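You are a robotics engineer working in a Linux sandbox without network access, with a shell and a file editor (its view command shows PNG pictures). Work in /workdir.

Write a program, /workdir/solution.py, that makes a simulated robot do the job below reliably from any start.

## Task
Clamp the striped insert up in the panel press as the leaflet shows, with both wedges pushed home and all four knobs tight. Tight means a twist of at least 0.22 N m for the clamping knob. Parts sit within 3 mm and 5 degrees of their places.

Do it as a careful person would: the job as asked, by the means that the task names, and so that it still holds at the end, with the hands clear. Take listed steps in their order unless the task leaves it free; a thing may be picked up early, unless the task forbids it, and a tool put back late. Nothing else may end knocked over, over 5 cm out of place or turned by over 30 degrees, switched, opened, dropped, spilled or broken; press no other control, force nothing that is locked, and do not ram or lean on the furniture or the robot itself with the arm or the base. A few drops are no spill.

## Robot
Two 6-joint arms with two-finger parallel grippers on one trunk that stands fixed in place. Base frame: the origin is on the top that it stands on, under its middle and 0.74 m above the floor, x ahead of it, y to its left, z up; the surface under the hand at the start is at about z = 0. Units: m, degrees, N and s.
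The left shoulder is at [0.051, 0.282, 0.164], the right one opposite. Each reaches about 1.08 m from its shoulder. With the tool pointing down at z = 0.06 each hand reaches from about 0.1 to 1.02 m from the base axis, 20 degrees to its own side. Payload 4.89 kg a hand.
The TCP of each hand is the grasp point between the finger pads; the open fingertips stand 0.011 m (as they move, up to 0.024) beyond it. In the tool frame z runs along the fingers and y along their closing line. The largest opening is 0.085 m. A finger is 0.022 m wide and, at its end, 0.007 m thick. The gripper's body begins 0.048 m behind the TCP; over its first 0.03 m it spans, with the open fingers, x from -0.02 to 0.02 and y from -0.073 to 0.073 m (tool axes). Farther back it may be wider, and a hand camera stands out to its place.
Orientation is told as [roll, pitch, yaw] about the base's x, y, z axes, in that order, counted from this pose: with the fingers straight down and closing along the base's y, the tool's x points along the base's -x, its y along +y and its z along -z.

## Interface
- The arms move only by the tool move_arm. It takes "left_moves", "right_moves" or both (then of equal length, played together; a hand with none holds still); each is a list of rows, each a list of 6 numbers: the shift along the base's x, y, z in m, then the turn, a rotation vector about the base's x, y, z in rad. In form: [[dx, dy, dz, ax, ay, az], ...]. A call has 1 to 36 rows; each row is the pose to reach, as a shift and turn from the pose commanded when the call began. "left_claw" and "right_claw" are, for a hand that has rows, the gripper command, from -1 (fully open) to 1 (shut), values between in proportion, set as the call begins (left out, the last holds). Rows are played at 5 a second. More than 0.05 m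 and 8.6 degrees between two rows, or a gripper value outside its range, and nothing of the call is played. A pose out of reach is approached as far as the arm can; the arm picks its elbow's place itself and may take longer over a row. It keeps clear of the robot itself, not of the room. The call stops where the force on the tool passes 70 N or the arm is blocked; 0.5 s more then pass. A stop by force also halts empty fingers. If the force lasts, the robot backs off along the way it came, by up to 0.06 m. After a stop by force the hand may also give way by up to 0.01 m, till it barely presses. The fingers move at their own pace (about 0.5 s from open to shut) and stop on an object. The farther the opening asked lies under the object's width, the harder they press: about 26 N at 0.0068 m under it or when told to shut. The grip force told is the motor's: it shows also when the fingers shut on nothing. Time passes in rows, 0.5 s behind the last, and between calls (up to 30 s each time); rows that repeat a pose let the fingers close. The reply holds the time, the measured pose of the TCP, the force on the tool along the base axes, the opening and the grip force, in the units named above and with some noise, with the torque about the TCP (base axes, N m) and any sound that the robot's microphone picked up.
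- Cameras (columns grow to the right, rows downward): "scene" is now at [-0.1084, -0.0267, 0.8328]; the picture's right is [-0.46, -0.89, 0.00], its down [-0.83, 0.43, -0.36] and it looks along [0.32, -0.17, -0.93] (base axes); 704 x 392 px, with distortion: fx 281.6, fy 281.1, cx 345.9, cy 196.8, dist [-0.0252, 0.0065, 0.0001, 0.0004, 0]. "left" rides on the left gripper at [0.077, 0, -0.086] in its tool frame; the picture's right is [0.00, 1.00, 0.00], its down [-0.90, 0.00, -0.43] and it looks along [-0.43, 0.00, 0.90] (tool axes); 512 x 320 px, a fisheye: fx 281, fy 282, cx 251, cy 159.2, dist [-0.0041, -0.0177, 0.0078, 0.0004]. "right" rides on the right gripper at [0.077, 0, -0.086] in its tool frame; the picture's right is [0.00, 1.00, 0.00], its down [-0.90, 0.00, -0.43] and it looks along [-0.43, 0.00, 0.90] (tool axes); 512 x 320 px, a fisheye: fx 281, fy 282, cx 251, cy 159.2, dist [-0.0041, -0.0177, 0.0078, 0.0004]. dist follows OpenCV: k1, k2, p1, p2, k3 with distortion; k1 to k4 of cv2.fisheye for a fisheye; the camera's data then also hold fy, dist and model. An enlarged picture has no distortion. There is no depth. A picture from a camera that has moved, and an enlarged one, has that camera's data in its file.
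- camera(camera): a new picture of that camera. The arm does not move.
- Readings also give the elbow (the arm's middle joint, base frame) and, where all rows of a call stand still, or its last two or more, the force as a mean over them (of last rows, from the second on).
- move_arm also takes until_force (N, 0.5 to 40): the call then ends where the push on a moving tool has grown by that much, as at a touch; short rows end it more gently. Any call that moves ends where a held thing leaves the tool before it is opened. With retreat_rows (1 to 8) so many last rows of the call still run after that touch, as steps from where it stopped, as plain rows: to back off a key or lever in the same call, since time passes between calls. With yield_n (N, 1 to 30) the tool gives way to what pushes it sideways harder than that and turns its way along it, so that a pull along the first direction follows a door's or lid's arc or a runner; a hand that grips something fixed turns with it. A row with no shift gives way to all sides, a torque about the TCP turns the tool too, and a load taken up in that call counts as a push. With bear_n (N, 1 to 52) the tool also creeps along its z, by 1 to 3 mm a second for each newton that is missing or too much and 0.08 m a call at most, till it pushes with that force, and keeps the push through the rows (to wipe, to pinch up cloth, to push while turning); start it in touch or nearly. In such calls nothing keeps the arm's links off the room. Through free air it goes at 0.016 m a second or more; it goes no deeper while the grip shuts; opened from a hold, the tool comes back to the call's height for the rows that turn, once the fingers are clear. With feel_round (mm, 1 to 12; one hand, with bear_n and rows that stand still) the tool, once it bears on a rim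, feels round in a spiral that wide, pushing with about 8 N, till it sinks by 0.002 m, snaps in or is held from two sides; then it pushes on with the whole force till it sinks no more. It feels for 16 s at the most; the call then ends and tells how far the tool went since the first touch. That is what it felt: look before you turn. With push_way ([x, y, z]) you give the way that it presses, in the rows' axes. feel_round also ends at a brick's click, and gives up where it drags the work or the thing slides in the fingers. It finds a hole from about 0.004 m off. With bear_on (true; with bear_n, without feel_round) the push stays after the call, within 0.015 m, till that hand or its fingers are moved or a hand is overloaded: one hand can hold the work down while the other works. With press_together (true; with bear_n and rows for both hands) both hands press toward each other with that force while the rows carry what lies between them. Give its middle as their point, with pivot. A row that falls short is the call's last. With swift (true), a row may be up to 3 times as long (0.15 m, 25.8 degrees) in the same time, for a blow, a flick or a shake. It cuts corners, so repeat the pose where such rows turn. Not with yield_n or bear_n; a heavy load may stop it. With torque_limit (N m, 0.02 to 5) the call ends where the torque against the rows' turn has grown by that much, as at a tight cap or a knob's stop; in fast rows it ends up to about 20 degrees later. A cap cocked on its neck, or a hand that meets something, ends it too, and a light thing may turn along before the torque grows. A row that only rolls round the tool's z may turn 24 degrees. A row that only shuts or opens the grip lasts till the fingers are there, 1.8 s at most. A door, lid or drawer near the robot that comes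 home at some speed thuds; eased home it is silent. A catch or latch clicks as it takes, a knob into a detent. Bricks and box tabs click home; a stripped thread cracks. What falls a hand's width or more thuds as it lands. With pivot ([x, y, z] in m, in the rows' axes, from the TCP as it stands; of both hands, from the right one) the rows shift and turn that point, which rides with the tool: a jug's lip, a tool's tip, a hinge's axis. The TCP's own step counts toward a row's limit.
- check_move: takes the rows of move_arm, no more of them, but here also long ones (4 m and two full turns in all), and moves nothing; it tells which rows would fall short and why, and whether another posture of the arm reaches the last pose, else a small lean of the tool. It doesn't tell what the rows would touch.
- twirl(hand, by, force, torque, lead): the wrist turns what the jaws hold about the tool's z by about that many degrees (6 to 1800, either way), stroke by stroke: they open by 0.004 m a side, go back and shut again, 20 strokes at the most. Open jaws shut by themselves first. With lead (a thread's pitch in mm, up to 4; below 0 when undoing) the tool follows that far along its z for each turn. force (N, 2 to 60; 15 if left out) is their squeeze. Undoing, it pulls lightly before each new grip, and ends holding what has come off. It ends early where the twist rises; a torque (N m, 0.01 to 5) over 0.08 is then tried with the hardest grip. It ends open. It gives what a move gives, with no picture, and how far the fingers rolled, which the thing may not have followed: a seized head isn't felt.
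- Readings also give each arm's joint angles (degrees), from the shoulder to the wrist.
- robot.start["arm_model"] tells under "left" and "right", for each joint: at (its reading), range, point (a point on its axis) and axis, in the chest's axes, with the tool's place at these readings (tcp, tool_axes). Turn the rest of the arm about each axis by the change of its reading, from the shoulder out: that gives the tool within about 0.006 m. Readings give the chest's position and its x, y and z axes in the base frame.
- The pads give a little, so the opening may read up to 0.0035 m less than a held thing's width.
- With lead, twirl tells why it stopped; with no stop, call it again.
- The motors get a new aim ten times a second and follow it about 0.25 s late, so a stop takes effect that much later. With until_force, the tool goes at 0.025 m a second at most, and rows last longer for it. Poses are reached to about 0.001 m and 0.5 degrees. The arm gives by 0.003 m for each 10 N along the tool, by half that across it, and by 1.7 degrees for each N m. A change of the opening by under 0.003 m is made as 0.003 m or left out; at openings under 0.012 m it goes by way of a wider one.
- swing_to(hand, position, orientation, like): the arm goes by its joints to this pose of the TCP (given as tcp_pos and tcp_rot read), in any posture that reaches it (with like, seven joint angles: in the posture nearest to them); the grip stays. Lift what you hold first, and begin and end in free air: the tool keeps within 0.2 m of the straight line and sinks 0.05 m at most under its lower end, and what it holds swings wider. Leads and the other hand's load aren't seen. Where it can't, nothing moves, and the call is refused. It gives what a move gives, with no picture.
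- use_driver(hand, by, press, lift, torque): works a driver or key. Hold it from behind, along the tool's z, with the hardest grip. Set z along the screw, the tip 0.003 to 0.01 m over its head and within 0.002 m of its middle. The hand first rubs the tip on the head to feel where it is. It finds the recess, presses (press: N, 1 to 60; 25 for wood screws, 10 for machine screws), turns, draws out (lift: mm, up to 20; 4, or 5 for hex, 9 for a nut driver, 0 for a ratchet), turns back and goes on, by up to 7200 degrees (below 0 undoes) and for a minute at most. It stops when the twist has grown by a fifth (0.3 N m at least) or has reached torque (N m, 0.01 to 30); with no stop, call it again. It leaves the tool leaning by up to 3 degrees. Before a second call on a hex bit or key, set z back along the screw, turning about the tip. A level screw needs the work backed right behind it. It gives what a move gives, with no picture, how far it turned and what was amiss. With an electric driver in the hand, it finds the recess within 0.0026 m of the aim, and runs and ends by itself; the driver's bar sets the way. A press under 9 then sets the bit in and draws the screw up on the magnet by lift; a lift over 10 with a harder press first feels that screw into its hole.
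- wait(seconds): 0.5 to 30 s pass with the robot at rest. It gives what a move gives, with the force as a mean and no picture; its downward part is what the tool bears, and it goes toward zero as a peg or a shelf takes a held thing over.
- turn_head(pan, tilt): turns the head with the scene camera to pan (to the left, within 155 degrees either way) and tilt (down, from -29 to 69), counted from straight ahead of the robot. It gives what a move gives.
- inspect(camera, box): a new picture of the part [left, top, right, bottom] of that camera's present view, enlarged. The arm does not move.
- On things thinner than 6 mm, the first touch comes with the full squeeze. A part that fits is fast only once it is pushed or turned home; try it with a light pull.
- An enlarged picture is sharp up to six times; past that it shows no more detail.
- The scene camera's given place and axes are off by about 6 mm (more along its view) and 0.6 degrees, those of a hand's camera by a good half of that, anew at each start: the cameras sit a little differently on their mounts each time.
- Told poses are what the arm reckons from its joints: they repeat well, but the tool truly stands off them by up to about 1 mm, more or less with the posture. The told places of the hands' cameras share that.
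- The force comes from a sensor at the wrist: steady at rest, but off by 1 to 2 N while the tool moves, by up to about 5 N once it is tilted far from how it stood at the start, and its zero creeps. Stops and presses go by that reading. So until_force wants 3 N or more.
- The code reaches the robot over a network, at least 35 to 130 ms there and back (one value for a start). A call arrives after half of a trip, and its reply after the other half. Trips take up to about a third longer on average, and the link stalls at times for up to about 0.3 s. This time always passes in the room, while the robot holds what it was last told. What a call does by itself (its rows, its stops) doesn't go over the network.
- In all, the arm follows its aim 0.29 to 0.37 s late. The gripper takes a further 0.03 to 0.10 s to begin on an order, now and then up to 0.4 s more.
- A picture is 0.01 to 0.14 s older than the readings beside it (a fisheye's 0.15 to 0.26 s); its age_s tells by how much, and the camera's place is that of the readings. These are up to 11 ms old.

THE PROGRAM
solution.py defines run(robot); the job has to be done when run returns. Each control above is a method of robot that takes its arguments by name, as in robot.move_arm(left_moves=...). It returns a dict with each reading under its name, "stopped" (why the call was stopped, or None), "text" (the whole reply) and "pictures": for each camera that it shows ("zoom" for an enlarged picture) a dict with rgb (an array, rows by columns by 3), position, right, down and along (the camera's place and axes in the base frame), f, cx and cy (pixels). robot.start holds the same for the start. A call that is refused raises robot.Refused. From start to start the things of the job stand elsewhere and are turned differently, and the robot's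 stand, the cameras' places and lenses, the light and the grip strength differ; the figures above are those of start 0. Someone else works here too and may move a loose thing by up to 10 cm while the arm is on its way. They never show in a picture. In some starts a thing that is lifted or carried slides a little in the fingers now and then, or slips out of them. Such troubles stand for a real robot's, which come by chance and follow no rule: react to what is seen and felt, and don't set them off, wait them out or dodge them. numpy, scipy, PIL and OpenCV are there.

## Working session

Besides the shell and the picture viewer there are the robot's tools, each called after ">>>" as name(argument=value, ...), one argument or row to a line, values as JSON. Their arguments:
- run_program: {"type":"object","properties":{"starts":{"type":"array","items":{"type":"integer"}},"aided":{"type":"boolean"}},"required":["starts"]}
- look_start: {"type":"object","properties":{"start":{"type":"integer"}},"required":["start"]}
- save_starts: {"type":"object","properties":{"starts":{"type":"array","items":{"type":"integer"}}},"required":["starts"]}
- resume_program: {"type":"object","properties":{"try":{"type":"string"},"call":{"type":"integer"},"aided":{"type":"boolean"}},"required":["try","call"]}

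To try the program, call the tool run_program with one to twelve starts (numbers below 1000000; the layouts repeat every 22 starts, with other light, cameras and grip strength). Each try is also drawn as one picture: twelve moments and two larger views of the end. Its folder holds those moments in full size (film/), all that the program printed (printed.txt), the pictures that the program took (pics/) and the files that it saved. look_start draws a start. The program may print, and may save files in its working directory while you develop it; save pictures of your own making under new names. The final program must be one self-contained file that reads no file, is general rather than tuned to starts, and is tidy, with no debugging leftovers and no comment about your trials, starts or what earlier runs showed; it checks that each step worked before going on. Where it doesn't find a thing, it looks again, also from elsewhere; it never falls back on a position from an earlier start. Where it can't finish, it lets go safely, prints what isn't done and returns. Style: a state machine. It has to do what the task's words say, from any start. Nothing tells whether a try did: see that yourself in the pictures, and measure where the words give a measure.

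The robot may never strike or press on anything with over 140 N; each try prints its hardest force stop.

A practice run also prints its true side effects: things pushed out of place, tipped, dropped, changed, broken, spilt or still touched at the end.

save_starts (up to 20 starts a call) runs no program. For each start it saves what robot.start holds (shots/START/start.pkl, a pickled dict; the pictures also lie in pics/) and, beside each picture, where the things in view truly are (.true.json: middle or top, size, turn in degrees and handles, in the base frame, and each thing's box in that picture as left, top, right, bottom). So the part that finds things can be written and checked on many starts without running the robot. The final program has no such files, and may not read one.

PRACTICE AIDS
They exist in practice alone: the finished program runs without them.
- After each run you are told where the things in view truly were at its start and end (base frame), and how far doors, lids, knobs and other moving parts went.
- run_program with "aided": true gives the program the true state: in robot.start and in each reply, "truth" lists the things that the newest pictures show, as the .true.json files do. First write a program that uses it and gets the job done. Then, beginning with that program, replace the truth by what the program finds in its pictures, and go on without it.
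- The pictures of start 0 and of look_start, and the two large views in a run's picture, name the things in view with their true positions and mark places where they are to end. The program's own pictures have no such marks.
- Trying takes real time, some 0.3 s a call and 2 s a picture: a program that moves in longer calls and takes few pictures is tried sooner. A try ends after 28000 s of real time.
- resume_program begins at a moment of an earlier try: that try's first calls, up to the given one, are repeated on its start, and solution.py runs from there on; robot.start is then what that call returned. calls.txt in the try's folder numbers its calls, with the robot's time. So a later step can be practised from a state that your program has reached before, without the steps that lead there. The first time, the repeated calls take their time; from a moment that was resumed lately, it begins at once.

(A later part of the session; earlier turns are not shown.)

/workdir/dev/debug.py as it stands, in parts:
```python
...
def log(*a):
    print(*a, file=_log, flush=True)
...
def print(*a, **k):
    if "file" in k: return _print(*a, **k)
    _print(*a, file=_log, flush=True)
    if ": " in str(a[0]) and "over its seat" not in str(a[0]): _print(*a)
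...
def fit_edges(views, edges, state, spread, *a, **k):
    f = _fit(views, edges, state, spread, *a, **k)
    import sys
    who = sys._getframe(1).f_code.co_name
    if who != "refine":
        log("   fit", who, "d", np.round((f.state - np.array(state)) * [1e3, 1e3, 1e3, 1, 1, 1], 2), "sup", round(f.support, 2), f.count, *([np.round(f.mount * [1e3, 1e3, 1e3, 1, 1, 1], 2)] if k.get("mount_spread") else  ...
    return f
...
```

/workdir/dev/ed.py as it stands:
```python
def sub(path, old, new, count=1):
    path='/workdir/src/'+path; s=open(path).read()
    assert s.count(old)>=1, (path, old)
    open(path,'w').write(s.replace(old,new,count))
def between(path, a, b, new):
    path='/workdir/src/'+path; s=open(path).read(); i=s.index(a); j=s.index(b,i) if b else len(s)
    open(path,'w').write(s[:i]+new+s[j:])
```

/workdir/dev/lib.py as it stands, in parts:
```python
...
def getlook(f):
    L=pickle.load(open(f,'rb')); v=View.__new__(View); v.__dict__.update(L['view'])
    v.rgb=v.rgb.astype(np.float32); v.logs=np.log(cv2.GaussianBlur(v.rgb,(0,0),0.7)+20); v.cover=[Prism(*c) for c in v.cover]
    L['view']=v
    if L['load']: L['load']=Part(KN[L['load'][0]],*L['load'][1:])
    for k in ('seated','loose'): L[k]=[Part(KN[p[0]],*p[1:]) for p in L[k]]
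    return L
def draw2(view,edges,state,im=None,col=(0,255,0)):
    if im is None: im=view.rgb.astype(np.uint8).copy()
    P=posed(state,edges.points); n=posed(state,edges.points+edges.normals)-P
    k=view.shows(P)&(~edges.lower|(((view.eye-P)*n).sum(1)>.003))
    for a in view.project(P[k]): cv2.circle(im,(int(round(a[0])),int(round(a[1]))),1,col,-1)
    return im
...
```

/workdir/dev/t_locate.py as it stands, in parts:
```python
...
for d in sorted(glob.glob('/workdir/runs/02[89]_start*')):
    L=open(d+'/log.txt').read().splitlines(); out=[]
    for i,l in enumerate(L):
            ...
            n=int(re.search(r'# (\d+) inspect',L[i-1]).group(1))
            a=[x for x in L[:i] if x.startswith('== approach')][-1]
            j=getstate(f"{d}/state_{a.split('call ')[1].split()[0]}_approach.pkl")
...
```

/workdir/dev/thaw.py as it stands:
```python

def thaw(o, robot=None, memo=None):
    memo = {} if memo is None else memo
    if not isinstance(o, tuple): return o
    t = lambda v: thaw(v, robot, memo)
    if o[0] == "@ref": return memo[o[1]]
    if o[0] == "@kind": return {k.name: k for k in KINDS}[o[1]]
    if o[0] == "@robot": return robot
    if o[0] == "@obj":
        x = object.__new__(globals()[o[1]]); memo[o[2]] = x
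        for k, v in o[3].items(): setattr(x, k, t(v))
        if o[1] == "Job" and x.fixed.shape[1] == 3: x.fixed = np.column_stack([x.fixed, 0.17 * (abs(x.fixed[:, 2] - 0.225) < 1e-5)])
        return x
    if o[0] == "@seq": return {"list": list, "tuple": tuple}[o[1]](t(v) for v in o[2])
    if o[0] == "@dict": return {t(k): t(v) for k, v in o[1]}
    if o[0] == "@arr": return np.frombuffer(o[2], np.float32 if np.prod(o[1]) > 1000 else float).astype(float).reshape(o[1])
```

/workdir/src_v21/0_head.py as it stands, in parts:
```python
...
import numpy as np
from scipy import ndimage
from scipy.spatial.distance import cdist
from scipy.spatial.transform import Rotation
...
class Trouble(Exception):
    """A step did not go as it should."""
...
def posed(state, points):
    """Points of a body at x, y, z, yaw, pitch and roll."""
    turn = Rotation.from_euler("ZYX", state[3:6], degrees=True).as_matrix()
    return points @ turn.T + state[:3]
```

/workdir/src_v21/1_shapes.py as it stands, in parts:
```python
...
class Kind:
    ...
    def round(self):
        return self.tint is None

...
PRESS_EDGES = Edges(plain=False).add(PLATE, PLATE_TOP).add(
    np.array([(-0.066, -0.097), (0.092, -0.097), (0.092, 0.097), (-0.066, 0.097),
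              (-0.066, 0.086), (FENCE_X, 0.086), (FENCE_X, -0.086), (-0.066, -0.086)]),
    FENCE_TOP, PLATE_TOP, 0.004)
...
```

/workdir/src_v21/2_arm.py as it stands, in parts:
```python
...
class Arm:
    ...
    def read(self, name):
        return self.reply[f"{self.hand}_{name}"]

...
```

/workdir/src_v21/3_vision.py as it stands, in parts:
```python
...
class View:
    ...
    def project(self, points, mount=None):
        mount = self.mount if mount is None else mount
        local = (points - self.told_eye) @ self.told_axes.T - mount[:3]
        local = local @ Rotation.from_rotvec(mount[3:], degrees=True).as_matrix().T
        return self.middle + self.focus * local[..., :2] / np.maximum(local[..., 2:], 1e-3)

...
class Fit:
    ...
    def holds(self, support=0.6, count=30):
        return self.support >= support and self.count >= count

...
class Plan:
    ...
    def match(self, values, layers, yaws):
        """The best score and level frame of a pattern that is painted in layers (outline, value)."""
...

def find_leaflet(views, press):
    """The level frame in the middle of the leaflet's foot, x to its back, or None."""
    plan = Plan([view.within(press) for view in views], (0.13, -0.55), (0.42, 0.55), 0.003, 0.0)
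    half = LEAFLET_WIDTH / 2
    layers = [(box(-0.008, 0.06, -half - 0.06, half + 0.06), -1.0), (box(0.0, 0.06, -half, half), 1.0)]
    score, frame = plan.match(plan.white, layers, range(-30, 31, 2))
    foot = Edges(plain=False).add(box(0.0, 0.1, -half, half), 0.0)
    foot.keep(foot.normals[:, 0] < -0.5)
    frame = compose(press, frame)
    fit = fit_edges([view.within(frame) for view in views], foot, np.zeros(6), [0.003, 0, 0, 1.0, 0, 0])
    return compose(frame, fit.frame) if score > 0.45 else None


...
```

```bash
cd /workdir && cat src/5_cell.py; cat dev/lib.py
```

```text
# ---------------------------------------------------------------- the bench and the arms

GAZES = ((0, 62), (0, 52), (-20, 58), (20, 58))


class Cell:
    """The two arms and what is known of the bench."""

    def __init__(self, robot):
        self.robot = robot
        self.arms = [Arm(robot, hand) for hand in HANDS]
        self.press = None
        self.gaze = GAZES[0]
        self.scene_press = None
        self.feet = [Prism(ring(0.085, 16, arm.base), 0.0, top) for top in (0.05, 0.25) for arm in self.arms]
        self.fixed = np.vstack([prism.roof() for prism in POST + self.feet])
        self.shades = []
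        self.loose = []
        self.vacant = []
        self.seated = []
        self.load = None

    # -- what is where

    def on_press(self, pose):
        """A pose that is given in the press's frame, in the base frame."""
        return pose_at(compose(self.press, level(pose)), pose[2])

    def bodies(self, without=None, loose=None):
        """The press, what sits in it and the loose parts."""
        parts = [*(self.loose if loose is None else loose),
                 *(part.placed(self.press) for part in self.seated if part is not without)]
        return [prism.placed(self.press) for prism in PRESS_BODY] + [p.body for p in parts if p is not without]

    def room(self, without=None):
        return Room(np.vstack([self.fixed, *(prism.roof() for prism in self.bodies(without))]))

    def boxes(self, opening=None):
        """The hand at its present opening and at this one, and its load, which may droop on the way."""
        boxes = hand_boxes(self.arm.width)
        if opening is not None:
            boxes = np.vstack([boxes[:5], hand_boxes(opening)])
        return boxes if self.load is None else np.vstack([boxes, part_box(self.load, 0.08 * self.load.kind.length)])

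    # -- moving about

    def park(self, arm):
        if arm.parked:
            return
        arm.lean = np.zeros(3)
        heading, reach = arm.heading(arm.aim)
        up = pose_at(level(arm.aim), max(arm.aim[2], min(0.38, arm.ceiling(arm.aim))))
        high = np.array([*arm.point_at(heading, min(reach, 0.72)), 0.38, arm.aim[3]])
        ready = arm.raised(np.clip(arm.side * heading, -15, 160), 0.38)
        if not arm.follow([up, high, *arm.arc(high, ready), *arm.arc(ready, arm.raised(160, 0.45))]):
            raise Trouble(f"the {arm.hand} arm was stopped on its way aside")
        arm.parked = True

    def use(self, arm):
        """Make this the working arm, with the other one out of its way."""
        for other in self.arms:
            if other is not arm:
                self.park(other)
        self.arm, was_parked, arm.parked = arm, arm.parked, False
        if was_parked and not arm.follow(arm.arc(arm.aim, arm.raised(-15, 0.38))):
            raise Trouble(f"the {arm.hand} arm was stopped on its way to the bench")
        if arm.press is not None:
            self.press = arm.press

    def route(self, goal, then=None, opening=None):
        """A path to the goal that the arm can follow, and on to a second pose; None if there is none."""
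        arm = self.arm
        beyond = [] if then is None else [arm.unwound(then)]
        if any(abs(arm.roll(pose)) > ROLL_LIMIT for pose in (goal, *beyond)):
            return None
        lowest = CRUISE if self.load is None else 0.034 - self.load.body.foot
        for path in routes(arm, goal, self.boxes(opening), self.room(), lowest)[:3]:
            if not arm.shortfall(path + beyond):
                return path
        return None

    def travel(self, path, opening=None):
        """Follow a path, the slower the nearer it comes to things."""
        if path is None:
            raise Trouble("no clear way leads there")
        room, boxes = self.room(), self.boxes(opening)
        gaps = np.array([room.clearance(pose, boxes, 0.075) for pose in (self.arm.aim, *path)])
        steps = np.clip(0.6 * np.minimum(gaps[1:], gaps[:-1]), 0.012, 0.045 if self.load is None else 0.02)
        if not self.arm.follow(path, step=steps, hold=2, opening=opening):
            raise Trouble(f"the arm was stopped on its way: {self.arm.reply['stopped']}")
        self.arm.settle()

    def effort(self, arm, pose):
        """What it costs to work at this pose with this arm."""
        reach = arm.heading(pose)[1]
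        if not 0.16 < reach < 0.88 or abs(arm.roll(pose)) > ROLL_LIMIT:
            return np.inf
        return 30 * max(0.0, 0.25 - reach, reach - 0.7) + abs(arm.roll(pose)) / 200

    def reach(self, grips, above, extra=lambda arm, grip: 0.0):
        """Bring an empty hand this far over the cheapest grip that an arm can get to; that grip."""
        options = [(grip.cost + self.effort(arm, grip.pose) + extra(arm, grip)
                    + (abs(wrap(grip.pose[3] - arm.aim[3])) / 200 if arm is self.arm else 2.0), arm, grip)
                   for grip in grips for arm in self.arms]
        options = sorted((option for option in options if option[0] < np.inf), key=lambda option: option[0])
        for arm in dict.fromkeys(option[1] for option in options):
            self.use(arm)
            for grip in [option[2] for option in options if option[1] is arm][:10]:
                path = self.route(grip.pose + [0, 0, above, 0], grip.pose, grip.opening)
                if not path and arm.width > grip.opening + 0.01:
                    self.grip(grip.opening)
                    path = self.route(grip.pose + [0, 0, above, 0], grip.pose, grip.opening)
                if path:
                    self.travel(path, grip.opening)
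                    return grip
        return None

    def shift(self, pose, step=0.012, **options):
        if not self.arm.line(pose, step=step, **options):
            raise Trouble(f"the hand was stopped: {self.arm.reply['stopped']}")

    def height(self, z):
        """The present aim at another height."""
        return pose_at(level(self.arm.aim), z)

    def rise(self, by=0.03, to=CRUISE):
        pose = self.height(max(to, self.arm.aim[2] + by))
        if self.load is not None or not self.arm.line(pose, step=0.012, hold=1):
            self.shift(pose, hold=1)
        if self.arm.lean.any():
            self.arm.lean_to(np.zeros(3))
        self.arm.settle()

    def lower(self, z, force=6.0, step=0.004):
        """Go down to this height or to a touch; how far above it the hand ends."""
        self.arm.line(self.height(z), step=step, until_force=force)
        return self.arm.position[2] - z

    def grip(self, opening):
        """Set the opening and wait for the fingers."""
        self.arm.send([self.arm.aim], opening)

    def holding(self, part):
        """Whether the fingers press on something as wide as this part."""
        return part.fits(self.arm.width) and self.arm.read("grasp_force") > 5

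    # -- looking

    def overview(self):
        for arm in self.arms:
            self.park(arm)
        self.robot.turn_head(pan=self.gaze[0], tilt=self.gaze[1])
        boxes = [[u - 125, v - 69, u + 125, v + 69] for u in (235, 465) for v in (160, 285)]
        return [View(self.robot.inspect(camera="scene", box=b)["pictures"]["zoom"]) for b in boxes]

    def calibrate(self, arm):
        """Find the press with this hand's camera from several sides, and with it the camera's true mount."""
        self.use(arm)
        corners = to_world(self.press, np.insert(PLATE, 2, FENCE_TOP, axis=1))
        views = []
        for x, y, z, yaw in ((0.0, 0.06, 0.24, 0), (0.0, -0.09, 0.18, 0), (0.0, -0.02, 0.16, -90),
                             (-0.03, 0.0, 0.16, -170), (0.03, 0.03, 0.14, 80)):
            path = self.route(self.on_press((x, arm.side * y, z, arm.side * yaw)), opening=FULL_OPENING)
            if path:
                self.travel(path, FULL_OPENING)
                views.append(arm.look(corners))
        if len(views) < 3:
            raise Trouble("the press can't be looked at from enough sides")
        state = [*self.press[:2], 0.0, self.press[2], 0.0, 0.0]
        rough = fit_edges(views[:1], PRESS_EDGES, state, [0.012, 0.012, 0.004, 1.0, 0, 0])
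        fit = fit_edges(views, PRESS_EDGES, rough.state * [1, 1, 0, 1, 0, 0], [0.004, 0.004, 0, 0.6, 0, 0],
                        mount_spread=[0.003] * 3 + [0.4] * 3)
        if not fit.holds(0.7, 500):
            raise Trouble("the hand's camera doesn't make out the press")
        arm.mount, arm.press = fit.mount, fit.frame
        self.press = arm.press

    def map_fixtures(self, views, seen_press):
        """Note the leaflet and the wall."""
        leaflet, back = find_leaflet(views, seen_press), find_back_edge(views, seen_press)
        wall = compose(self.press, (back + 0.005, 0.0, 0.0))
        self.fixed = np.vstack([prism.roof() for prism in POST + self.feet + [p.placed(wall) for p in WALL]])
        self.shades = [Prism(box(0.0, 1.0, -1.0, 1.0), 0.0, 0.001).placed(wall), *POST[:2], *self.feet[:2]]
        if leaflet is not None:
            leaflet = compose(self.press, relative(seen_press, leaflet))
            self.fixed = np.vstack([self.fixed, np.insert(to_world(leaflet, LEAFLET_POINTS), 3, 0.0, axis=1)])
            self.shades.append(LEAFLET_SHADE.placed(leaflet))

    def note(self, found, wanted):
        """Keep the likeliest of these findings and of the older ones as the loose parts.

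        The neighbours' things lie farther off.
        """
        def likelihood(part):
            return part.score - 0.2 * (abs(to_local(self.press, part.frame[:2])[1]) > 0.44)
        older = [part for part in self.loose if not any(overlap(part, new) and part.kind is new.kind for new in found)]
        self.loose = []
        for part in sorted(found + older, key=likelihood, reverse=True):
            if wanted.count(part.kind) > sum(other.kind is part.kind for other in self.loose):
                self.loose.append(part)

    def map_parts(self, views, seen, kinds, wanted):
        """Find loose parts in the overview, after laying its press on the one that the hands saw."""
        offset = compose(seen.frame, inverse(self.press))
        views = [view.within(offset, seen.state[2]) for view in views]
        found = find_parts(views, kinds, (-0.12, -0.62), (0.75, 0.62), self.bodies(loose=[]) + self.shades)
        self.note([part for part in found
                   if not any(part.kind is gone.kind and overlap(part, gone) for gone in self.vacant)], wanted)

    def map_behind_press(self, wanted):
        """The press hides what lies close behind it from the head: look there with a hand."""
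        strip = to_world(self.press, box(0.11, 0.21, -0.21, 0.21))
        if self.hover(strip.mean(0), 0.24):
            view = self.arm.look(np.insert(strip, 2, 0.0, axis=1))
            kinds = [kind for kind in KINDS if kind is not WASHER]
            found = find_parts([view], kinds, strip.min(0), strip.max(0), self.bodies(loose=[]) + self.shades)
            self.note([part for part in found if part.score > 0.7], wanted)

    def map_rail(self):
        """The washers lie on a rail: its ridge runs along the line that most of them are on."""
        spots = np.array([part.frame[:2] for part in self.loose if part.kind is WASHER])
        lines = [np.array([*a, math.degrees(math.atan2(*(b - a)[::-1]))])
                 for a, b in itertools.combinations(spots, 2)]
        if lines:
            line = min(lines, key=lambda f: np.minimum(abs(to_local(f, spots)[:, 1]), 0.01).sum())
            along = to_local(line, spots)[:, 0]
            ridge = Prism(box(along.min() - 0.04, along.max() + 0.04, -0.004, 0.004), 0.0, RAIL_TOP)
            self.fixed = np.vstack([self.fixed, ridge.placed(line).roof()])

    def locate(self, part):
        """Look for the part under the hand, and note it and its neighbours where they are. None if it's gone."""
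        reach = part.kind.length / 2 + 0.035
        view = self.arm.look(np.insert(ring(reach, 12, part.frame[:2]), 2, part.z + 0.01, axis=1))
        self.loose.remove(part)
        cover = [prism.placed(self.press) for prism in PRESS_BODY] + self.shades
        low, high = part.frame[:2] - reach - 0.02, part.frame[:2] + reach + 0.02
        found = [] if part.astray else find_parts([view], [part.kind], low, high, cover, part.z)
        found = [p for p in found if p.score > 0.65 and p.distance(part.frame) < 0.03]
        if not found:
            found = [p for p in [refine([view], part, cover, 0.002)] if p.score > (0.55 if part.astray else 0.75)]
        if not found:
            self.vacant.append(part)
            return None
        part = min(found, key=lambda p: p.distance(part.frame))
        for index, other in enumerate(self.loose):
            if space_round(part, Room(other.body.roof()), 0.035) < 0.035:
                seen = refine([view], other, [*cover, part.body], 0.004)
                if seen.score > 0.6:
                    self.loose[index] = seen
        self.loose.append(part)
        return part

    def measure_load(self, slack):
        """Look where the part is in the hand; the view."""
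        arm, load = self.arm, self.load
        frame, z = level(arm.pose), arm.position[2]
        near, reach = load.body.outline[:, 0].min(), load.kind.width / 2 + 0.015 + slack
        window = box(max(near - 0.02 - slack, -0.11), 0.02, -reach, reach)
        view = arm.look(to_world(frame, np.insert(window, 2, z + load.z + load.kind.height, axis=1)))
        held = fit_held(view.within(frame, z), load, slack) if self.holding(load) else None
        if held is None:
            raise Trouble(f"the {load.kind.name} doesn't show in the hand as it should")
        self.load = held
        if abs(held.tilt[0]) > (2.8 if held.kind.length >= BAR.length else 6.0):
            raise Trouble(f"the {load.kind.name} has tipped in the fingers")
        return view

    def press_in(self, view):
        """The press's frame as a view from the hand shows it."""
        cover = [part.placed(self.press).body for part in self.seated]
        if self.load is not None:
            cover.append(self.load.placed(level(self.arm.pose), self.arm.position[2]).body)
        fit = fit_edges([view.within(self.press, 0.0, cover)], PRESS_EDGES, np.zeros(6),
                        [0.0006, 0.0006, 0, 0.1, 0, 0], search=False)
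        return compose(self.press, fit.frame) if fit.holds(0.55, 12) else self.press

    def inspect_seat(self, part, slack=0.002):
        """The fit, in the press's frame, of a part that should sit there; None if it doesn't show."""
        kind = part.kind
        corners = posed(part.placed(self.press).state, kind.edges.points)
        view = self.arm.look(np.vstack([corners + [dx, dy, 0] for dx, dy in ring(0.02, 4)]))
        view = view.within(self.press_in(view))
        view.cover += PRESS_BODY[1:] + [other.body for other in self.seated if other.body.top > part.body.top + 0.001]
        spread = {WASHER: [0.0005, 0.0005, 0.004, 0, 0, 0], KNOB: [0.0005, 0.0005, 0.004, 20.0, 0, 0]}.get(
            kind, [slack, slack, 0.0005, 0.7, 1.0, 0])
        fit = fit_edges([view], kind.edges, part.state, spread)
        return fit if fit.holds(0.55, 20) else None

    def hover(self, point, z):
        """Bring an open hand over this spot, or near it; whether that could be done."""
        room, boxes = self.room(), hand_boxes(FULL_OPENING)
        grips = [Grip(np.array([*(point[:2] + aside), z, yaw]), FULL_OPENING, 40 * np.linalg.norm(aside))
                 for aside in (np.zeros(2), *ring(0.04, 8), *ring(0.08, 8)) for yaw in range(0, 360, 45)]
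        return self.reach([grip for grip in grips if room.clearance(grip.pose, boxes) > 0.012], 0.0) is not None

    def rested(self, part, views, cover):
        """The part set level on what is under it, if the views bear that out."""
        flat = Part(part.kind, np.array([*part.middle[:2], part.frame[2]]))
        under = Room(np.vstack([self.fixed, *(prism.roof() for prism in self.bodies(loose=[]))]))
        footprint = part_box(Part(part.kind, np.zeros(3))) * 0.7
        under = under.between(0.0, part.body.foot + 0.006)
        flat.z = round(under.floor(pose_at(flat.frame, 0.0), footprint, 0.001, 0.0), 4)
        if abs(part.middle[2] - flat.middle[2]) > 0.006:
            return part
        flat = refine(views, flat, cover, 0.002)
        return flat if flat.score > max(0.7, part.score - (0.15 if part.up[2] > 0.995 else 0.06)) else part

    def scan(self, kind, point, wanted):
        """Look down on this spot from three places, and note the parts of this kind there, however they lie."""
        if not self.hover(point, 0.22):
            return
        arm, reach = self.arm, 0.12 + kind.length / 2
        window = np.insert(ring(reach, 12, point[:2]), 2, 0.02, axis=1)
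        views, middle = [arm.look(window)], arm.aim
        for aside in to_world((0, 0, middle[3]), [(-0.04, 0.05), (-0.04, -0.05), (0.04, 0.05), (0.04, -0.05)]):
            path = self.route(middle + [*aside, 0, 0]) if len(views) < 3 else None
            if path:
                self.travel(path)
                views.append(arm.look(window))
        self.note(self.strays_in(views, kind, point), wanted)

    def possible(self, part):
        """Whether a part can lie like this: neither in the air nor within something."""
        points = posed(part.state, (WHOLE_KNOB if part.kind is KNOB else part.kind.edges).points)
        bodies = self.bodies(loose=[other for other in self.loose if other.kind is not part.kind])
        sunk = max(-points[:, 2].min(), *(prism.depth(points) for prism in bodies))
        fixed = Room(self.fixed).near(part.frame, 0.13).points[:, :3]
        borne = sunk > -0.005 or cdist(points, fixed).min(initial=1.0) < 0.007
        return borne and sunk < 0.0048 and not (part.kind is WASHER and part.tumbled)

    def strays_in(self, views, kind, point):
        reach = 0.12 + kind.length / 2
        cover = self.bodies(loose=[part for part in self.loose if part.kind is not kind]) + self.shades
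        seated = [part.placed(self.press) for part in self.seated if part.kind is kind]
        found = [part for part in find_strays(views, kind, point[:2] - reach, point[:2] + reach, cover, self.possible)
                 if not any(overlap(part, other) and part.z < other.z + 0.01 for other in seated)]
        return [self.rested(part, views, cover) for part in distinct(found)]


import glob,sys,time
sys.path.insert(0,'/workdir/dev');sys.path.insert(0,'/workdir')
from u import load,truth,rect,tri,onz
from PIL import Image
exec(''.join(open(f).read() for f in sorted(glob.glob('/workdir/src/*.py'))))
np.set_printoptions(precision=4,suppress=True,linewidth=170)
def draw(view,edges,state,im=None,col=(0,255,0)):
    if im is None: im=view.rgb.astype(np.uint8).copy()
    for a in view.project(posed(state,edges.points[~edges.lower])):
        if abs(a).max()<2000: cv2.circle(im,(int(round(a[0])),int(round(a[1]))),0,col,-1)
    return im
import pickle
KN={k.name:k for k in KINDS}
def getlook(f):
    L=pickle.load(open(f,'rb')); v=View.__new__(View); v.__dict__.update(L['view'])
    v.rgb=v.rgb.astype(np.float32); v.logs=np.log(cv2.GaussianBlur(v.rgb,(0,0),0.7)+20); v.cover=[Prism(*c) for c in v.cover]
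    L['view']=v
    if L['load']: L['load']=Part(KN[L['load'][0]],*L['load'][1:])
    for k in ('seated','loose'): L[k]=[Part(KN[p[0]],*p[1:]) for p in L[k]]
    return L
def draw2(view,edges,state,im=None,col=(0,255,0)):
    if im is None: im=view.rgb.astype(np.uint8).copy()
    P=posed(state,edges.points); n=posed(state,edges.points+edges.normals)-P
    k=view.shows(P)&(~edges.lower|(((view.eye-P)*n).sum(1)>.003))
    for a in view.project(P[k]): cv2.circle(im,(int(round(a[0])),int(round(a[1]))),1,col,-1)
    return im
exec(open('/workdir/dev/thaw.py').read())
def getstate(f): return thaw(pickle.load(open(f,'rb')))
```

```bash
cd /workdir && cat > dev/t_cal.py <<'EOF'
from lib import *
run=sys.argv[1]; calls=[int(c) for c in sys.argv[2].split(',')]
Ls=[getlook(f'/workdir/runs/{run}/look_{c}.pkl') for c in calls]
views=[L['view'] for L in Ls]
print(Ls[0].keys())
press=Ls[0]['press']; print('press',press)
state=[*press[:2],0,press[2],0,0]
for v in views:
    r=fit_edges([v],PRESS_EDGES,state,[0.012,0.012,0.004,1.0,0,0]); print(r.state,r.support,r.count)
rough=fit_edges(views[:1],PRESS_EDGES,state,[0.012,0.012,0.004,1.0,0,0])
fit=fit_edges(views,PRESS_EDGES,rough.state*[1,1,0,1,0,0],[0.004,0.004,0,0.6,0,0],mount_spread=[0.003]*3+[0.4]*3)
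print(fit)
ims=[]
for v in views:
    v=copy.copy(v); v.mount=fit.mount
    im=draw2(v,PRESS_EDGES,fit.state); ims.append(cv2.resize(im,(512,int(512*im.shape[0]/im.shape[1]))))
H=max(i.shape[0] for i in ims)
ims=[np.pad(i,((0,H-i.shape[0]),(0,0),(0,0))) for i in ims]
while len(ims)%3: ims.append(ims[0]*0)
Image.fromarray(np.vstack([np.hstack(ims[i:i+3]) for i in range(0,len(ims),3)])).save('/tmp/cal.png')
EOF
cd dev && python3 t_cal.py 031_start26 40,43,46,49,53
```

```text
dict_keys(['view', 'pose', 'width', 'press', 'load', 'seated', 'loose'])
press [ 0.1991 -0.0778 -0.1434]
[ 0.2122 -0.0636 -0.0047  0.0811  0.      0.    ] 0.9954887218045113 665
[ 0.2122 -0.0636 -0.0045  0.0804  0.      0.    ] 0.993993993993994 666
[ 0.2102 -0.0787 -0.0046  0.073   0.      0.    ] 0.9335219236209336 707
[ 0.1965 -0.0778 -0.0048  0.063   0.      0.    ] 0.9708879184861717 687
[ 0.1991 -0.0608 -0.0048  0.0767  0.      0.    ] 0.9478138222849083 709
Fit(state=array([ 0.2086, -0.0648,  0.    ,  0.1248,  0.    ,  0.    ]), mount=array([-0.0017, -0.0016, -0.0057,  0.0612, -0.0677,  0.0038]), support=np.float64(0.7061105722599418), ends=np.float64(0.635593220338983), count=3093)
```

View /tmp/cal.png

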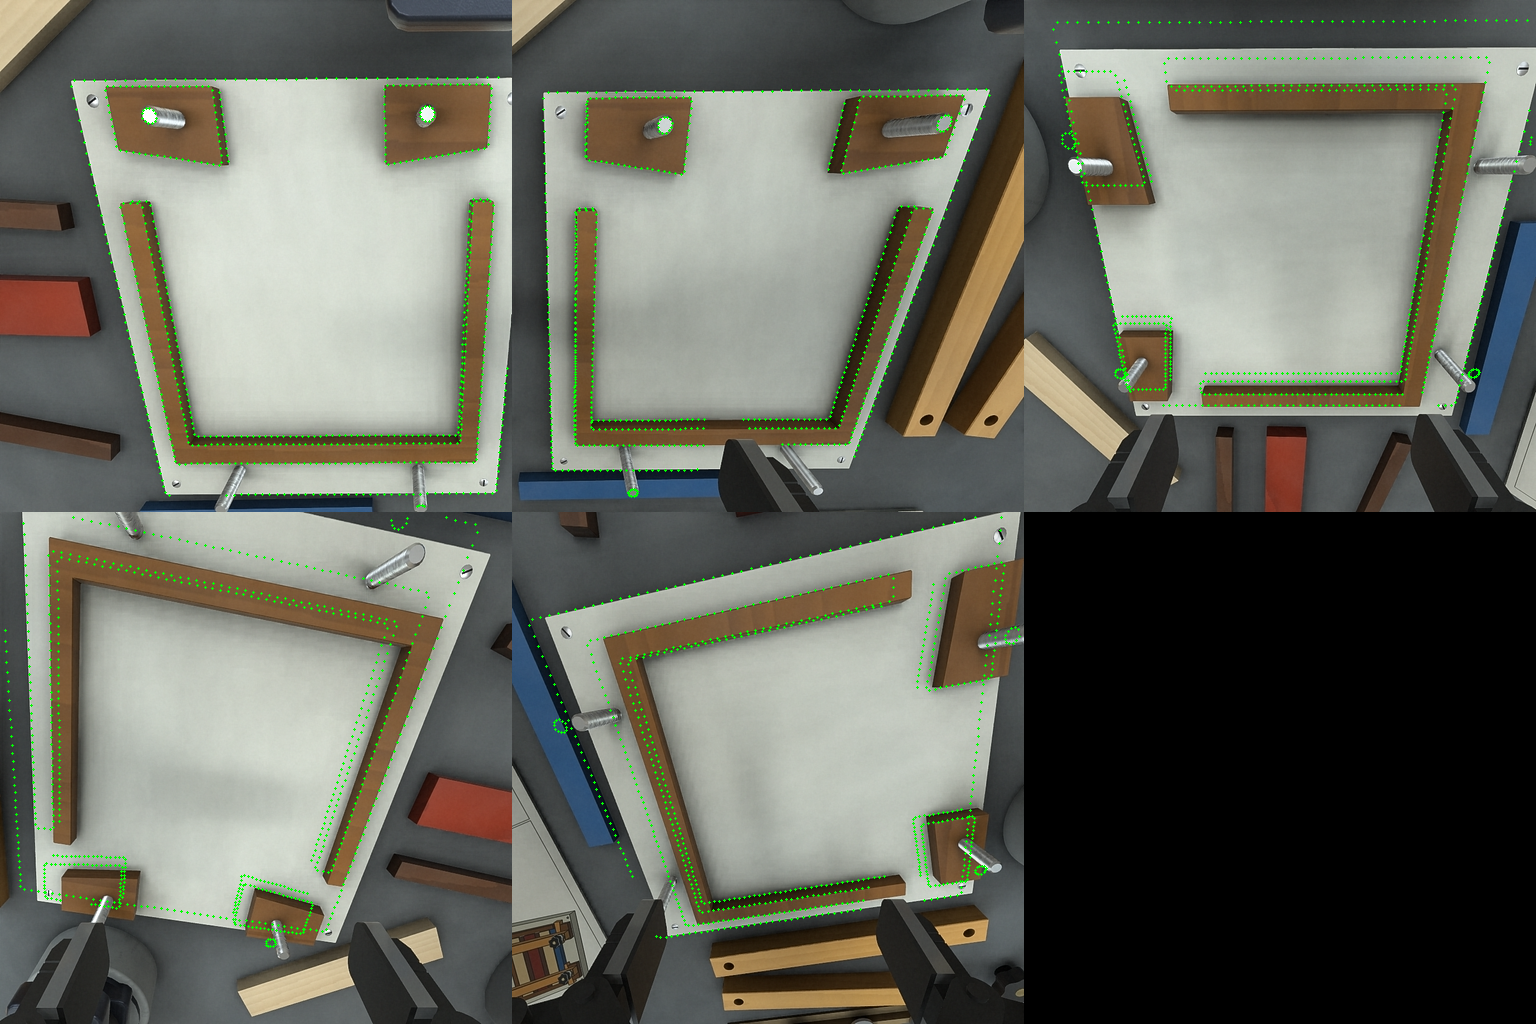

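```bash
cd /workdir && cat > /tmp/e.py <<'EOF'
from ed import *
sub('0_head.py','from scipy import ndimage\n','from scipy import ndimage, optimize\n')
sub('3_vision.py','''def find_leaflet(views, press):''','''def find_mount(views, press):
    """The fit of the press and of a hand camera's mount, from views of the press from several sides, or None.

    Each view is fitted alone first; the mount is what makes these fits agree.
    """
    state, pixels = np.array([*press[:2], 0.0, press[2], 0.0, 0.0]), {}
    for view in views:
        fit = fit_edges([view], PRESS_EDGES, state, [0.012, 0.012, 0.005, 1.0, 0.3, 0.3])
        if fit.holds(0.75, 200):
            pixels[view] = view.project(posed(fit.state, PRESS_EDGES.points))
    if len(pixels) < 3:
        return None
    spread = np.array([0.02, 0.02, 0, 2.0, 0, 0, 0.004, 0.004, 0.004, 0.4, 0.4, 0.4])
    first = np.r_[state, views[0].mount]

    def misses(change):
        trial = first + change * spread
        points = posed(trial, PRESS_EDGES.points)
        return np.concatenate([change, *(0.2 * (view.project(points, trial[6:]) - seen).ravel()
                                         for view, seen in pixels.items())])

    rough = first + optimize.least_squares(misses, np.zeros(12), loss="soft_l1").x * spread
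    for view in pixels:
        view.mount = rough[6:]
    fit = fit_edges(list(pixels), PRESS_EDGES, rough[:6], spread[:6], mount_spread=spread[6:], search=False)
    return fit if fit.holds(0.8, 500) else None


def find_leaflet(views, press):''')
between('5_cell.py','''        if len(views) < 3:
            raise Trouble("the press can't be looked at from enough sides")''','''        arm.mount, arm.press = fit.mount, fit.frame''','''        fit = find_mount(views, self.press) if len(views) >= 3 else None
        if fit is None:
            raise Trouble("the hand's camera doesn't make out the press from enough sides")
''')
EOF
cat dev/ed.py; PYTHONPATH=dev python3 /tmp/e.py; grep -n "def calibrate" -A22 src/5_cell.py; grep -n "def look" -A22 src/2_arm.py
```

```text
def sub(path, old, new, count=1):
    path='/workdir/src/'+path; s=open(path).read()
    assert s.count(old)>=1, (path, old)
    open(path,'w').write(s.replace(old,new,count))
def between(path, a, b, new):
    path='/workdir/src/'+path; s=open(path).read(); i=s.index(a); j=s.index(b,i) if b else len(s)
    open(path,'w').write(s[:i]+new+s[j:])
157:    def calibrate(self, arm):
158-        """Find the press with this hand's camera from several sides, and with it the camera's true mount."""
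159-        self.use(arm)
160-        corners = to_world(self.press, np.insert(PLATE, 2, FENCE_TOP, axis=1))
161-        views = []
162-        for x, y, z, yaw in ((0.0, 0.06, 0.24, 0), (0.0, -0.09, 0.18, 0), (0.0, -0.02, 0.16, -90),
163-                             (-0.03, 0.0, 0.16, -170), (0.03, 0.03, 0.14, 80)):
164-            path = self.route(self.on_press((x, arm.side * y, z, arm.side * yaw)), opening=FULL_OPENING)
165-            if path:
166-                self.travel(path, FULL_OPENING)
167-                views.append(arm.look(corners))
168-        fit = find_mount(views, self.press) if len(views) >= 3 else None
169-        if fit is None:
170-            raise Trouble("the hand's camera doesn't make out the press from enough sides")
171-        arm.mount, arm.press = fit.mount, fit.frame
172-        self.press = arm.press
173-
174-    def map_fixtures(self, views, seen_press):
175-        """Note the leaflet and the wall."""
176-        leaflet, back = find_leaflet(views, seen_press), find_back_edge(views, seen_press)
177-        wall = compose(self.press, (back + 0.005, 0.0, 0.0))
178-        self.fixed = np.vstack([prism.roof() for prism in POST + self.feet + [p.placed(wall) for p in WALL]])
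179-        self.shades = [Prism(box(0.0, 1.0, -1.0, 1.0), 0.0, 0.001).placed(wall), *POST[:2], *self.feet[:2]]
199:    def look(self, points):
200-        """An enlarged picture from the hand's camera that takes in these points."""
201-        local = ((points - self.position) @ self.axes - self.eye) @ self.eye_axes.T
202-        off = np.hypot(local[:, 0], local[:, 1]) + 1e-9
203-        pixels = self.lens["f"] * local[:, :2] * (np.arctan2(off, local[:, 2]) / off)[:, None]
204-        pixels += self.lens["cx"], self.lens["cy"]
205-        size = np.array(self.lens["rgb"].shape[1::-1])
206-        low, high = np.clip(pixels.min(0), 0, size - 80), np.clip(pixels.max(0), 0, size)
207-        corners = [int(v) for v in (*low, *np.maximum(high, low + 80))]
208-        picture = self.robot.inspect(camera=self.hand, box=corners)["pictures"]["zoom"]
209-        fingers = [Prism(flip(box(*row[:4])), row[4], 0.078).placed(level(self.pose), self.position[2])
210-                   for row in hand_boxes(self.width)[:5] for flip in (np.array, mirrored)]
211-        axes = np.array([picture[name] for name in ("right", "down", "along")])
212-        eye = self.position + self.eye @ self.eye_axes.T @ axes
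213-        return View({**picture, "position": eye}, self.mount, fingers)
214-
215-
```

```bash
cd /workdir && cat > dev/t_cal2.py <<'EOF'
from lib import *
import re
for d in sorted(glob.glob('/workdir/runs/'+sys.argv[1])):
    L=open(d+'/log.txt').read().splitlines()
    calls=[];n=0
    for l in L:
        m=re.match(r"\s+# (\d+) inspect \{'camera': '(left|right)'",l)
        if m: calls.append((int(m[1]),m[2]))
        if 'fit calibrate' in l and l.count('[')==2:
            hand=calls[-1][1]; cs=[c for c,h in calls if h==hand][-5:]; calls=[]
            Ls=[getlook(f'{d}/look_{c}.pkl') for c in cs]
            t=time.time(); fit=find_mount([x['view'] for x in Ls],Ls[0]['press']); t=time.time()-t
            old=l[l.index('sup'):]
            print(d[-11:],hand[0],len(cs),'OLD',re.sub(r'\s+',' ',old),'NEW',None if fit is None else (round(fit.support,2),fit.count,(fit.mount*([1000]*3+[1]*3)).round(2),(fit.frame*[1000,1000,1]).round(2)),round(t,1))
        if l.startswith('== approach'): break
EOF
cd dev && python3 t_cal2.py '031_*' | sed 's/np.float64//g; s/array//g; s/  */ /g'
```

```text
031_start22 l 5 OLD sup 0.98 3356 [ 0.78 -1.53 -10.29 0.15 0.03 0.16] NEW ((0.98), 3406, ([ 0.79, -1.54, -10.3 , 0.15, 0.04, 0.16]), ([304.05, -70.31, 0.03])) 1.1
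031_start22 r 5 OLD sup 0.98 3390 [ 2.8 -1.41 -4.04 0.19 0.12 0.52] NEW ((0.98), 3416, ([ 2.82, -1.47, -4.05, 0.2 , 0.12, 0.54]), ([304.52, -69.46, 0.09])) 0.9
031_start23 l 5 OLD sup 0.96 3397 [-1.78 0.1 -6.12 -0.09 -0.04 -0.25] NEW ((0.96), 3387, ([-1.78, 0.11, -6.12, -0.1 , -0.04, -0.25]), ([304.22, -70.06, 0.12])) 0.8
031_start23 r 5 OLD sup 0.98 3367 [ 3.2 0.67 -5.37 0.31 0.24 -0.28] NEW ((0.98), 3359, ([ 3.22, 0.67, -5.37, 0.31, 0.25, -0.28]), ([304.07, -70.07, -0.01])) 0.8
031_start24 l 5 OLD sup 0.97 3444 [-7.03 0. 0.58 -0.08 -0.09 0.21] NEW ((0.98), 3395, ([-7.06, -0.01, 0.58, -0.08, -0.09, 0.21]), ([ 303.86, -119.94, 0.09])) 0.9
031_start24 r 5 OLD sup 0.96 3382 [-2.7 -1.12 6.82 -0.5 -0.1 0.39] NEW ((0.97), 3364, ([-2.71, -1.13, 6.82, -0.5 , -0.1 , 0.4 ]), ([ 303.92, -119.99, 0.04])) 0.8
031_start25 l 5 OLD sup 0.97 3346 [-2.21 2.04 1.43 -0.26 -0. 0.01] NEW ((0.97), 3324, ([-2.21, 2.05, 1.44, -0.26, -0. , 0.01]), ([ 304.16, -119.67, -0.07])) 1.0
031_start25 r 5 OLD sup 0.96 3385 [ 4.82 3.33 -2.96 0.38 -0.03 -0.03] NEW ((0.97), 3319, ([ 4.83, 3.33, -2.96, 0.38, -0.03, -0.03]), ([ 303.16, -119.88, 0.04])) 1.0
031_start26 l 5 OLD sup 0.69 3066 [-1.03 -2.19 -5.88 0.06 0.08 -0.16] NEW ((0.97), 3467, ([-6.44, -5.56, -7.79, -0.04, 0.02, -0.12]), ([203.79, -70.1 , -0.03])) 1.0
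031_start26 l 5 OLD sup 0.71 3093 [-1.67 -1.58 -5.73 0.06 -0.07 0. ] NEW ((0.97), 3480, ([-5.99, -5.75, -7.92, 0.03, 0.08, 0.03]), ([203.77, -70.14, 0.07])) 1.0
031_start26 r 5 OLD sup 0.96 3404 [4.69 2.23 2.93 0.2 0.45 0.13] NEW ((0.97), 3338, ([4.72, 2.24, 2.93, 0.2 , 0.46, 0.13]), ([204.23, -70.17, -0.08])) 0.9
031_start27 l 5 OLD sup 0.97 3318 [-2.51 -0.18 2.36 0.52 -0.23 -0.04] NEW ((0.98), 3276, ([-2.51, -0.22, 2.36, 0.53, -0.23, -0.05]), ([304.13, -69.59, -0.12])) 0.9
031_start27 r 5 OLD sup 0.98 3406 [-0.61 -1.03 -7.1 -0.05 0.02 0.09] NEW ((0.98), 3424, ([-0.6 , -1.02, -7.1 , -0.06, 0.02, 0.09]), ([304.3 , -70.38, -0.18])) 0.9
031_start28 l 5 OLD sup 0.97 3348 [-1.71 -3.26 3.58 -0.22 -0.23 -0.22] NEW ((0.97), 3371, ([-1.72, -3.27, 3.58, -0.21, -0.23, -0.22]), ([ 303.6 , -120.25, -0.03])) 0.9
031_start28 r 5 OLD sup 0.97 3405 [0.17 3.25 1.24 0.56 0.25 0.21] NEW ((0.98), 3339, ([0.17, 3.25, 1.25, 0.55, 0.25, 0.21]), ([ 304.01, -120.32, -0.08])) 1.1
031_start29 l 5 OLD sup 0.98 3340 [-0.94 -1.83 2.69 0.02 -0.07 0.09] NEW ((0.98), 3369, ([-0.94, -1.86, 2.69, 0.03, -0.07, 0.09]), ([ 304.23, -120.11, -0.06])) 0.9
031_start29 r 5 OLD sup 0.97 3392 [ 1.19 -0.56 5.94 -0.29 0.02 0.02] NEW ((0.98), 3389, ([ 1.18, -0.55, 5.94, -0.29, 0.02, 0.01]), ([ 303.98, -120.08, -0.04])) 1.0
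031_start30 l 5 OLD sup 0.97 3376 [-0.06 -0.6 2.53 -0.12 -0.35 -0.18] NEW ((0.97), 3373, ([-0.06, -0.59, 2.54, -0.12, -0.36, -0.17]), ([303.79, -69.96, 0. ])) 0.9
031_start30 r 5 OLD sup 0.97 3387 [ 1.13 2.08 -2.45 0.13 -0.17 0.06] NEW ((0.97), 3362, ([ 1.12, 2.08, -2.45, 0.13, -0.17, 0.06]), ([303.89, -70.29, -0.06])) 1.1
031_start31 l 5 OLD sup 0.97 3441 [ 0.11 3.27 6.6 0.2 -0.29 -0.23] NEW ((0.98), 3353, ([ 0.09, 3.28, 6.6 , 0.19, -0.29, -0.23]), ([ 304.3 , -120.61, 0.04])) 1.0
031_start31 r 5 OLD sup 0.98 3404 [ 0.23 -1.04 1.46 0.05 -0.19 -0.07] NEW ((0.98), 3415, ([ 0.22, -1.04, 1.46, 0.04, -0.19, -0.08]), ([ 304.31, -120.08, 0. ])) 1.1
031_start32 l 5 OLD sup 0.97 3348 [-1.4 2.55 -2.02 -0.04 -0.08 0.36] NEW ((0.97), 3324, ([-1.4 , 2.59, -2.01, -0.04, -0.08, 0.37]), ([ 304.29, -119.38, 0.11])) 1.0
031_start32 r 5 OLD sup 0.98 3394 [-0.42 -0.9 0.06 0.25 -0.05 0.05] NEW ((0.98), 3390, ([-0.42, -0.91, 0.06, 0.25, -0.05, 0.05]), ([ 304.28, -120.13, -0.11])) 0.9
031_start35 l 5 OLD sup 0.97 3334 [-2.1 0.86 2.27 0.13 -0.14 0.41] NEW ((0.98), 3304, ([-2.12, 0.86, 2.27, 0.13, -0.14, 0.41]), ([ 304.5 , -119.72, 0.05])) 0.9
031_start35 r 5 OLD sup 0.97 3404 [ 1.04 -1.28 -3.57 -0.37 -0.14 0.15] NEW ((0.97), 3431, ([ 1.05, -1.27, -3.58, -0.37, -0.14, 0.15]), ([ 304.33, -119.4 , 0.07])) 0.9
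```

```bash
cd /workdir && cat > dev/t_cal3.py <<'EOF'
from lib import *
import re
rng=np.random.default_rng(1); bad=0; n=0
for d in sorted(glob.glob('/workdir/runs/'+sys.argv[1])):
    L=open(d+'/log.txt').read().splitlines()
    calls=[]
    for l in L:
        m=re.match(r"\s+# (\d+) inspect \{'camera': '(left|right)'",l)
        if m: calls.append((int(m[1]),m[2]))
        if 'fit calibrate' in l and l.count('[')==2:
            hand=calls[-1][1]; cs=[c for c,h in calls if h==hand][-5:]; calls=[]
            Ls=[getlook(f'{d}/look_{c}.pkl') for c in cs]
            ref=find_mount([copy.copy(x['view']) for x in Ls],Ls[0]['press'])
            for k in range(3):
                e=rng.normal(size=3)*.007; a=rng.normal(size=3)*.4; p=ref.frame+np.r_[rng.normal(size=2)*.01,rng.normal()*.8]
                vs=[]
                for x in Ls:
                    v=copy.copy(x['view']); v.told_eye=v.told_eye+(ref.mount[:3]-e)@v.told_axes
                    v.told_axes=Rotation.from_rotvec(a,degrees=True).as_matrix()@v.told_axes; vs.append(v)
                fit=find_mount(vs,p); n+=1
                if fit is None or abs(fit.frame-ref.frame)[:2].max()>.0003 or fit.count<3000:
                    bad+=1; print(d[-11:],hand,(e*1000).round(),((p-ref.frame)*[1000,1000,1]).round(1),None if fit is None else (round(fit.support,2),fit.count,((fit.frame-ref.frame)*[1000,1000,1]).round(2),((fit.mount[:3]-e)*1000).round(1)))
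        if l.startswith('== approach'): break
print(bad,n)
EOF
cd dev && python3 t_cal3.py '031_*' | sed 's/np.float64//g; s/array//g; s/  */ /g'
```

```text
031_start26 right [ -4. 2. -17.] [ 8.6 -0.4 -1.4] ((0.97), 2676, ([ 0.05, 0.07, -0. ]), ([0.2, 0.3, 0.1]))
031_start30 right [ -3. 4. -15.] [ 21.8 -13.9 -0.9] None
031_start35 right [ -3. 7. -15.] [ -7.5 -20.9 0.1] None
3 75
```

```bash
cd /workdir && sed -i 's/state, \[0.012, 0.012, 0.005, 1.0, 0.3, 0.3\])/state, [0.014, 0.014, 0.009, 1.0, 0.3, 0.3])/' src/3_vision.py && cd dev && python3 t_cal3.py '031_*' | sed 's/np.float64//g; s/array//g; s/  */ /g';  python3 t_cal3.py '029_*' | sed 's/np.float64//g; s/array//g; s/  */ /g'
```

```text
0 75
0 72
```

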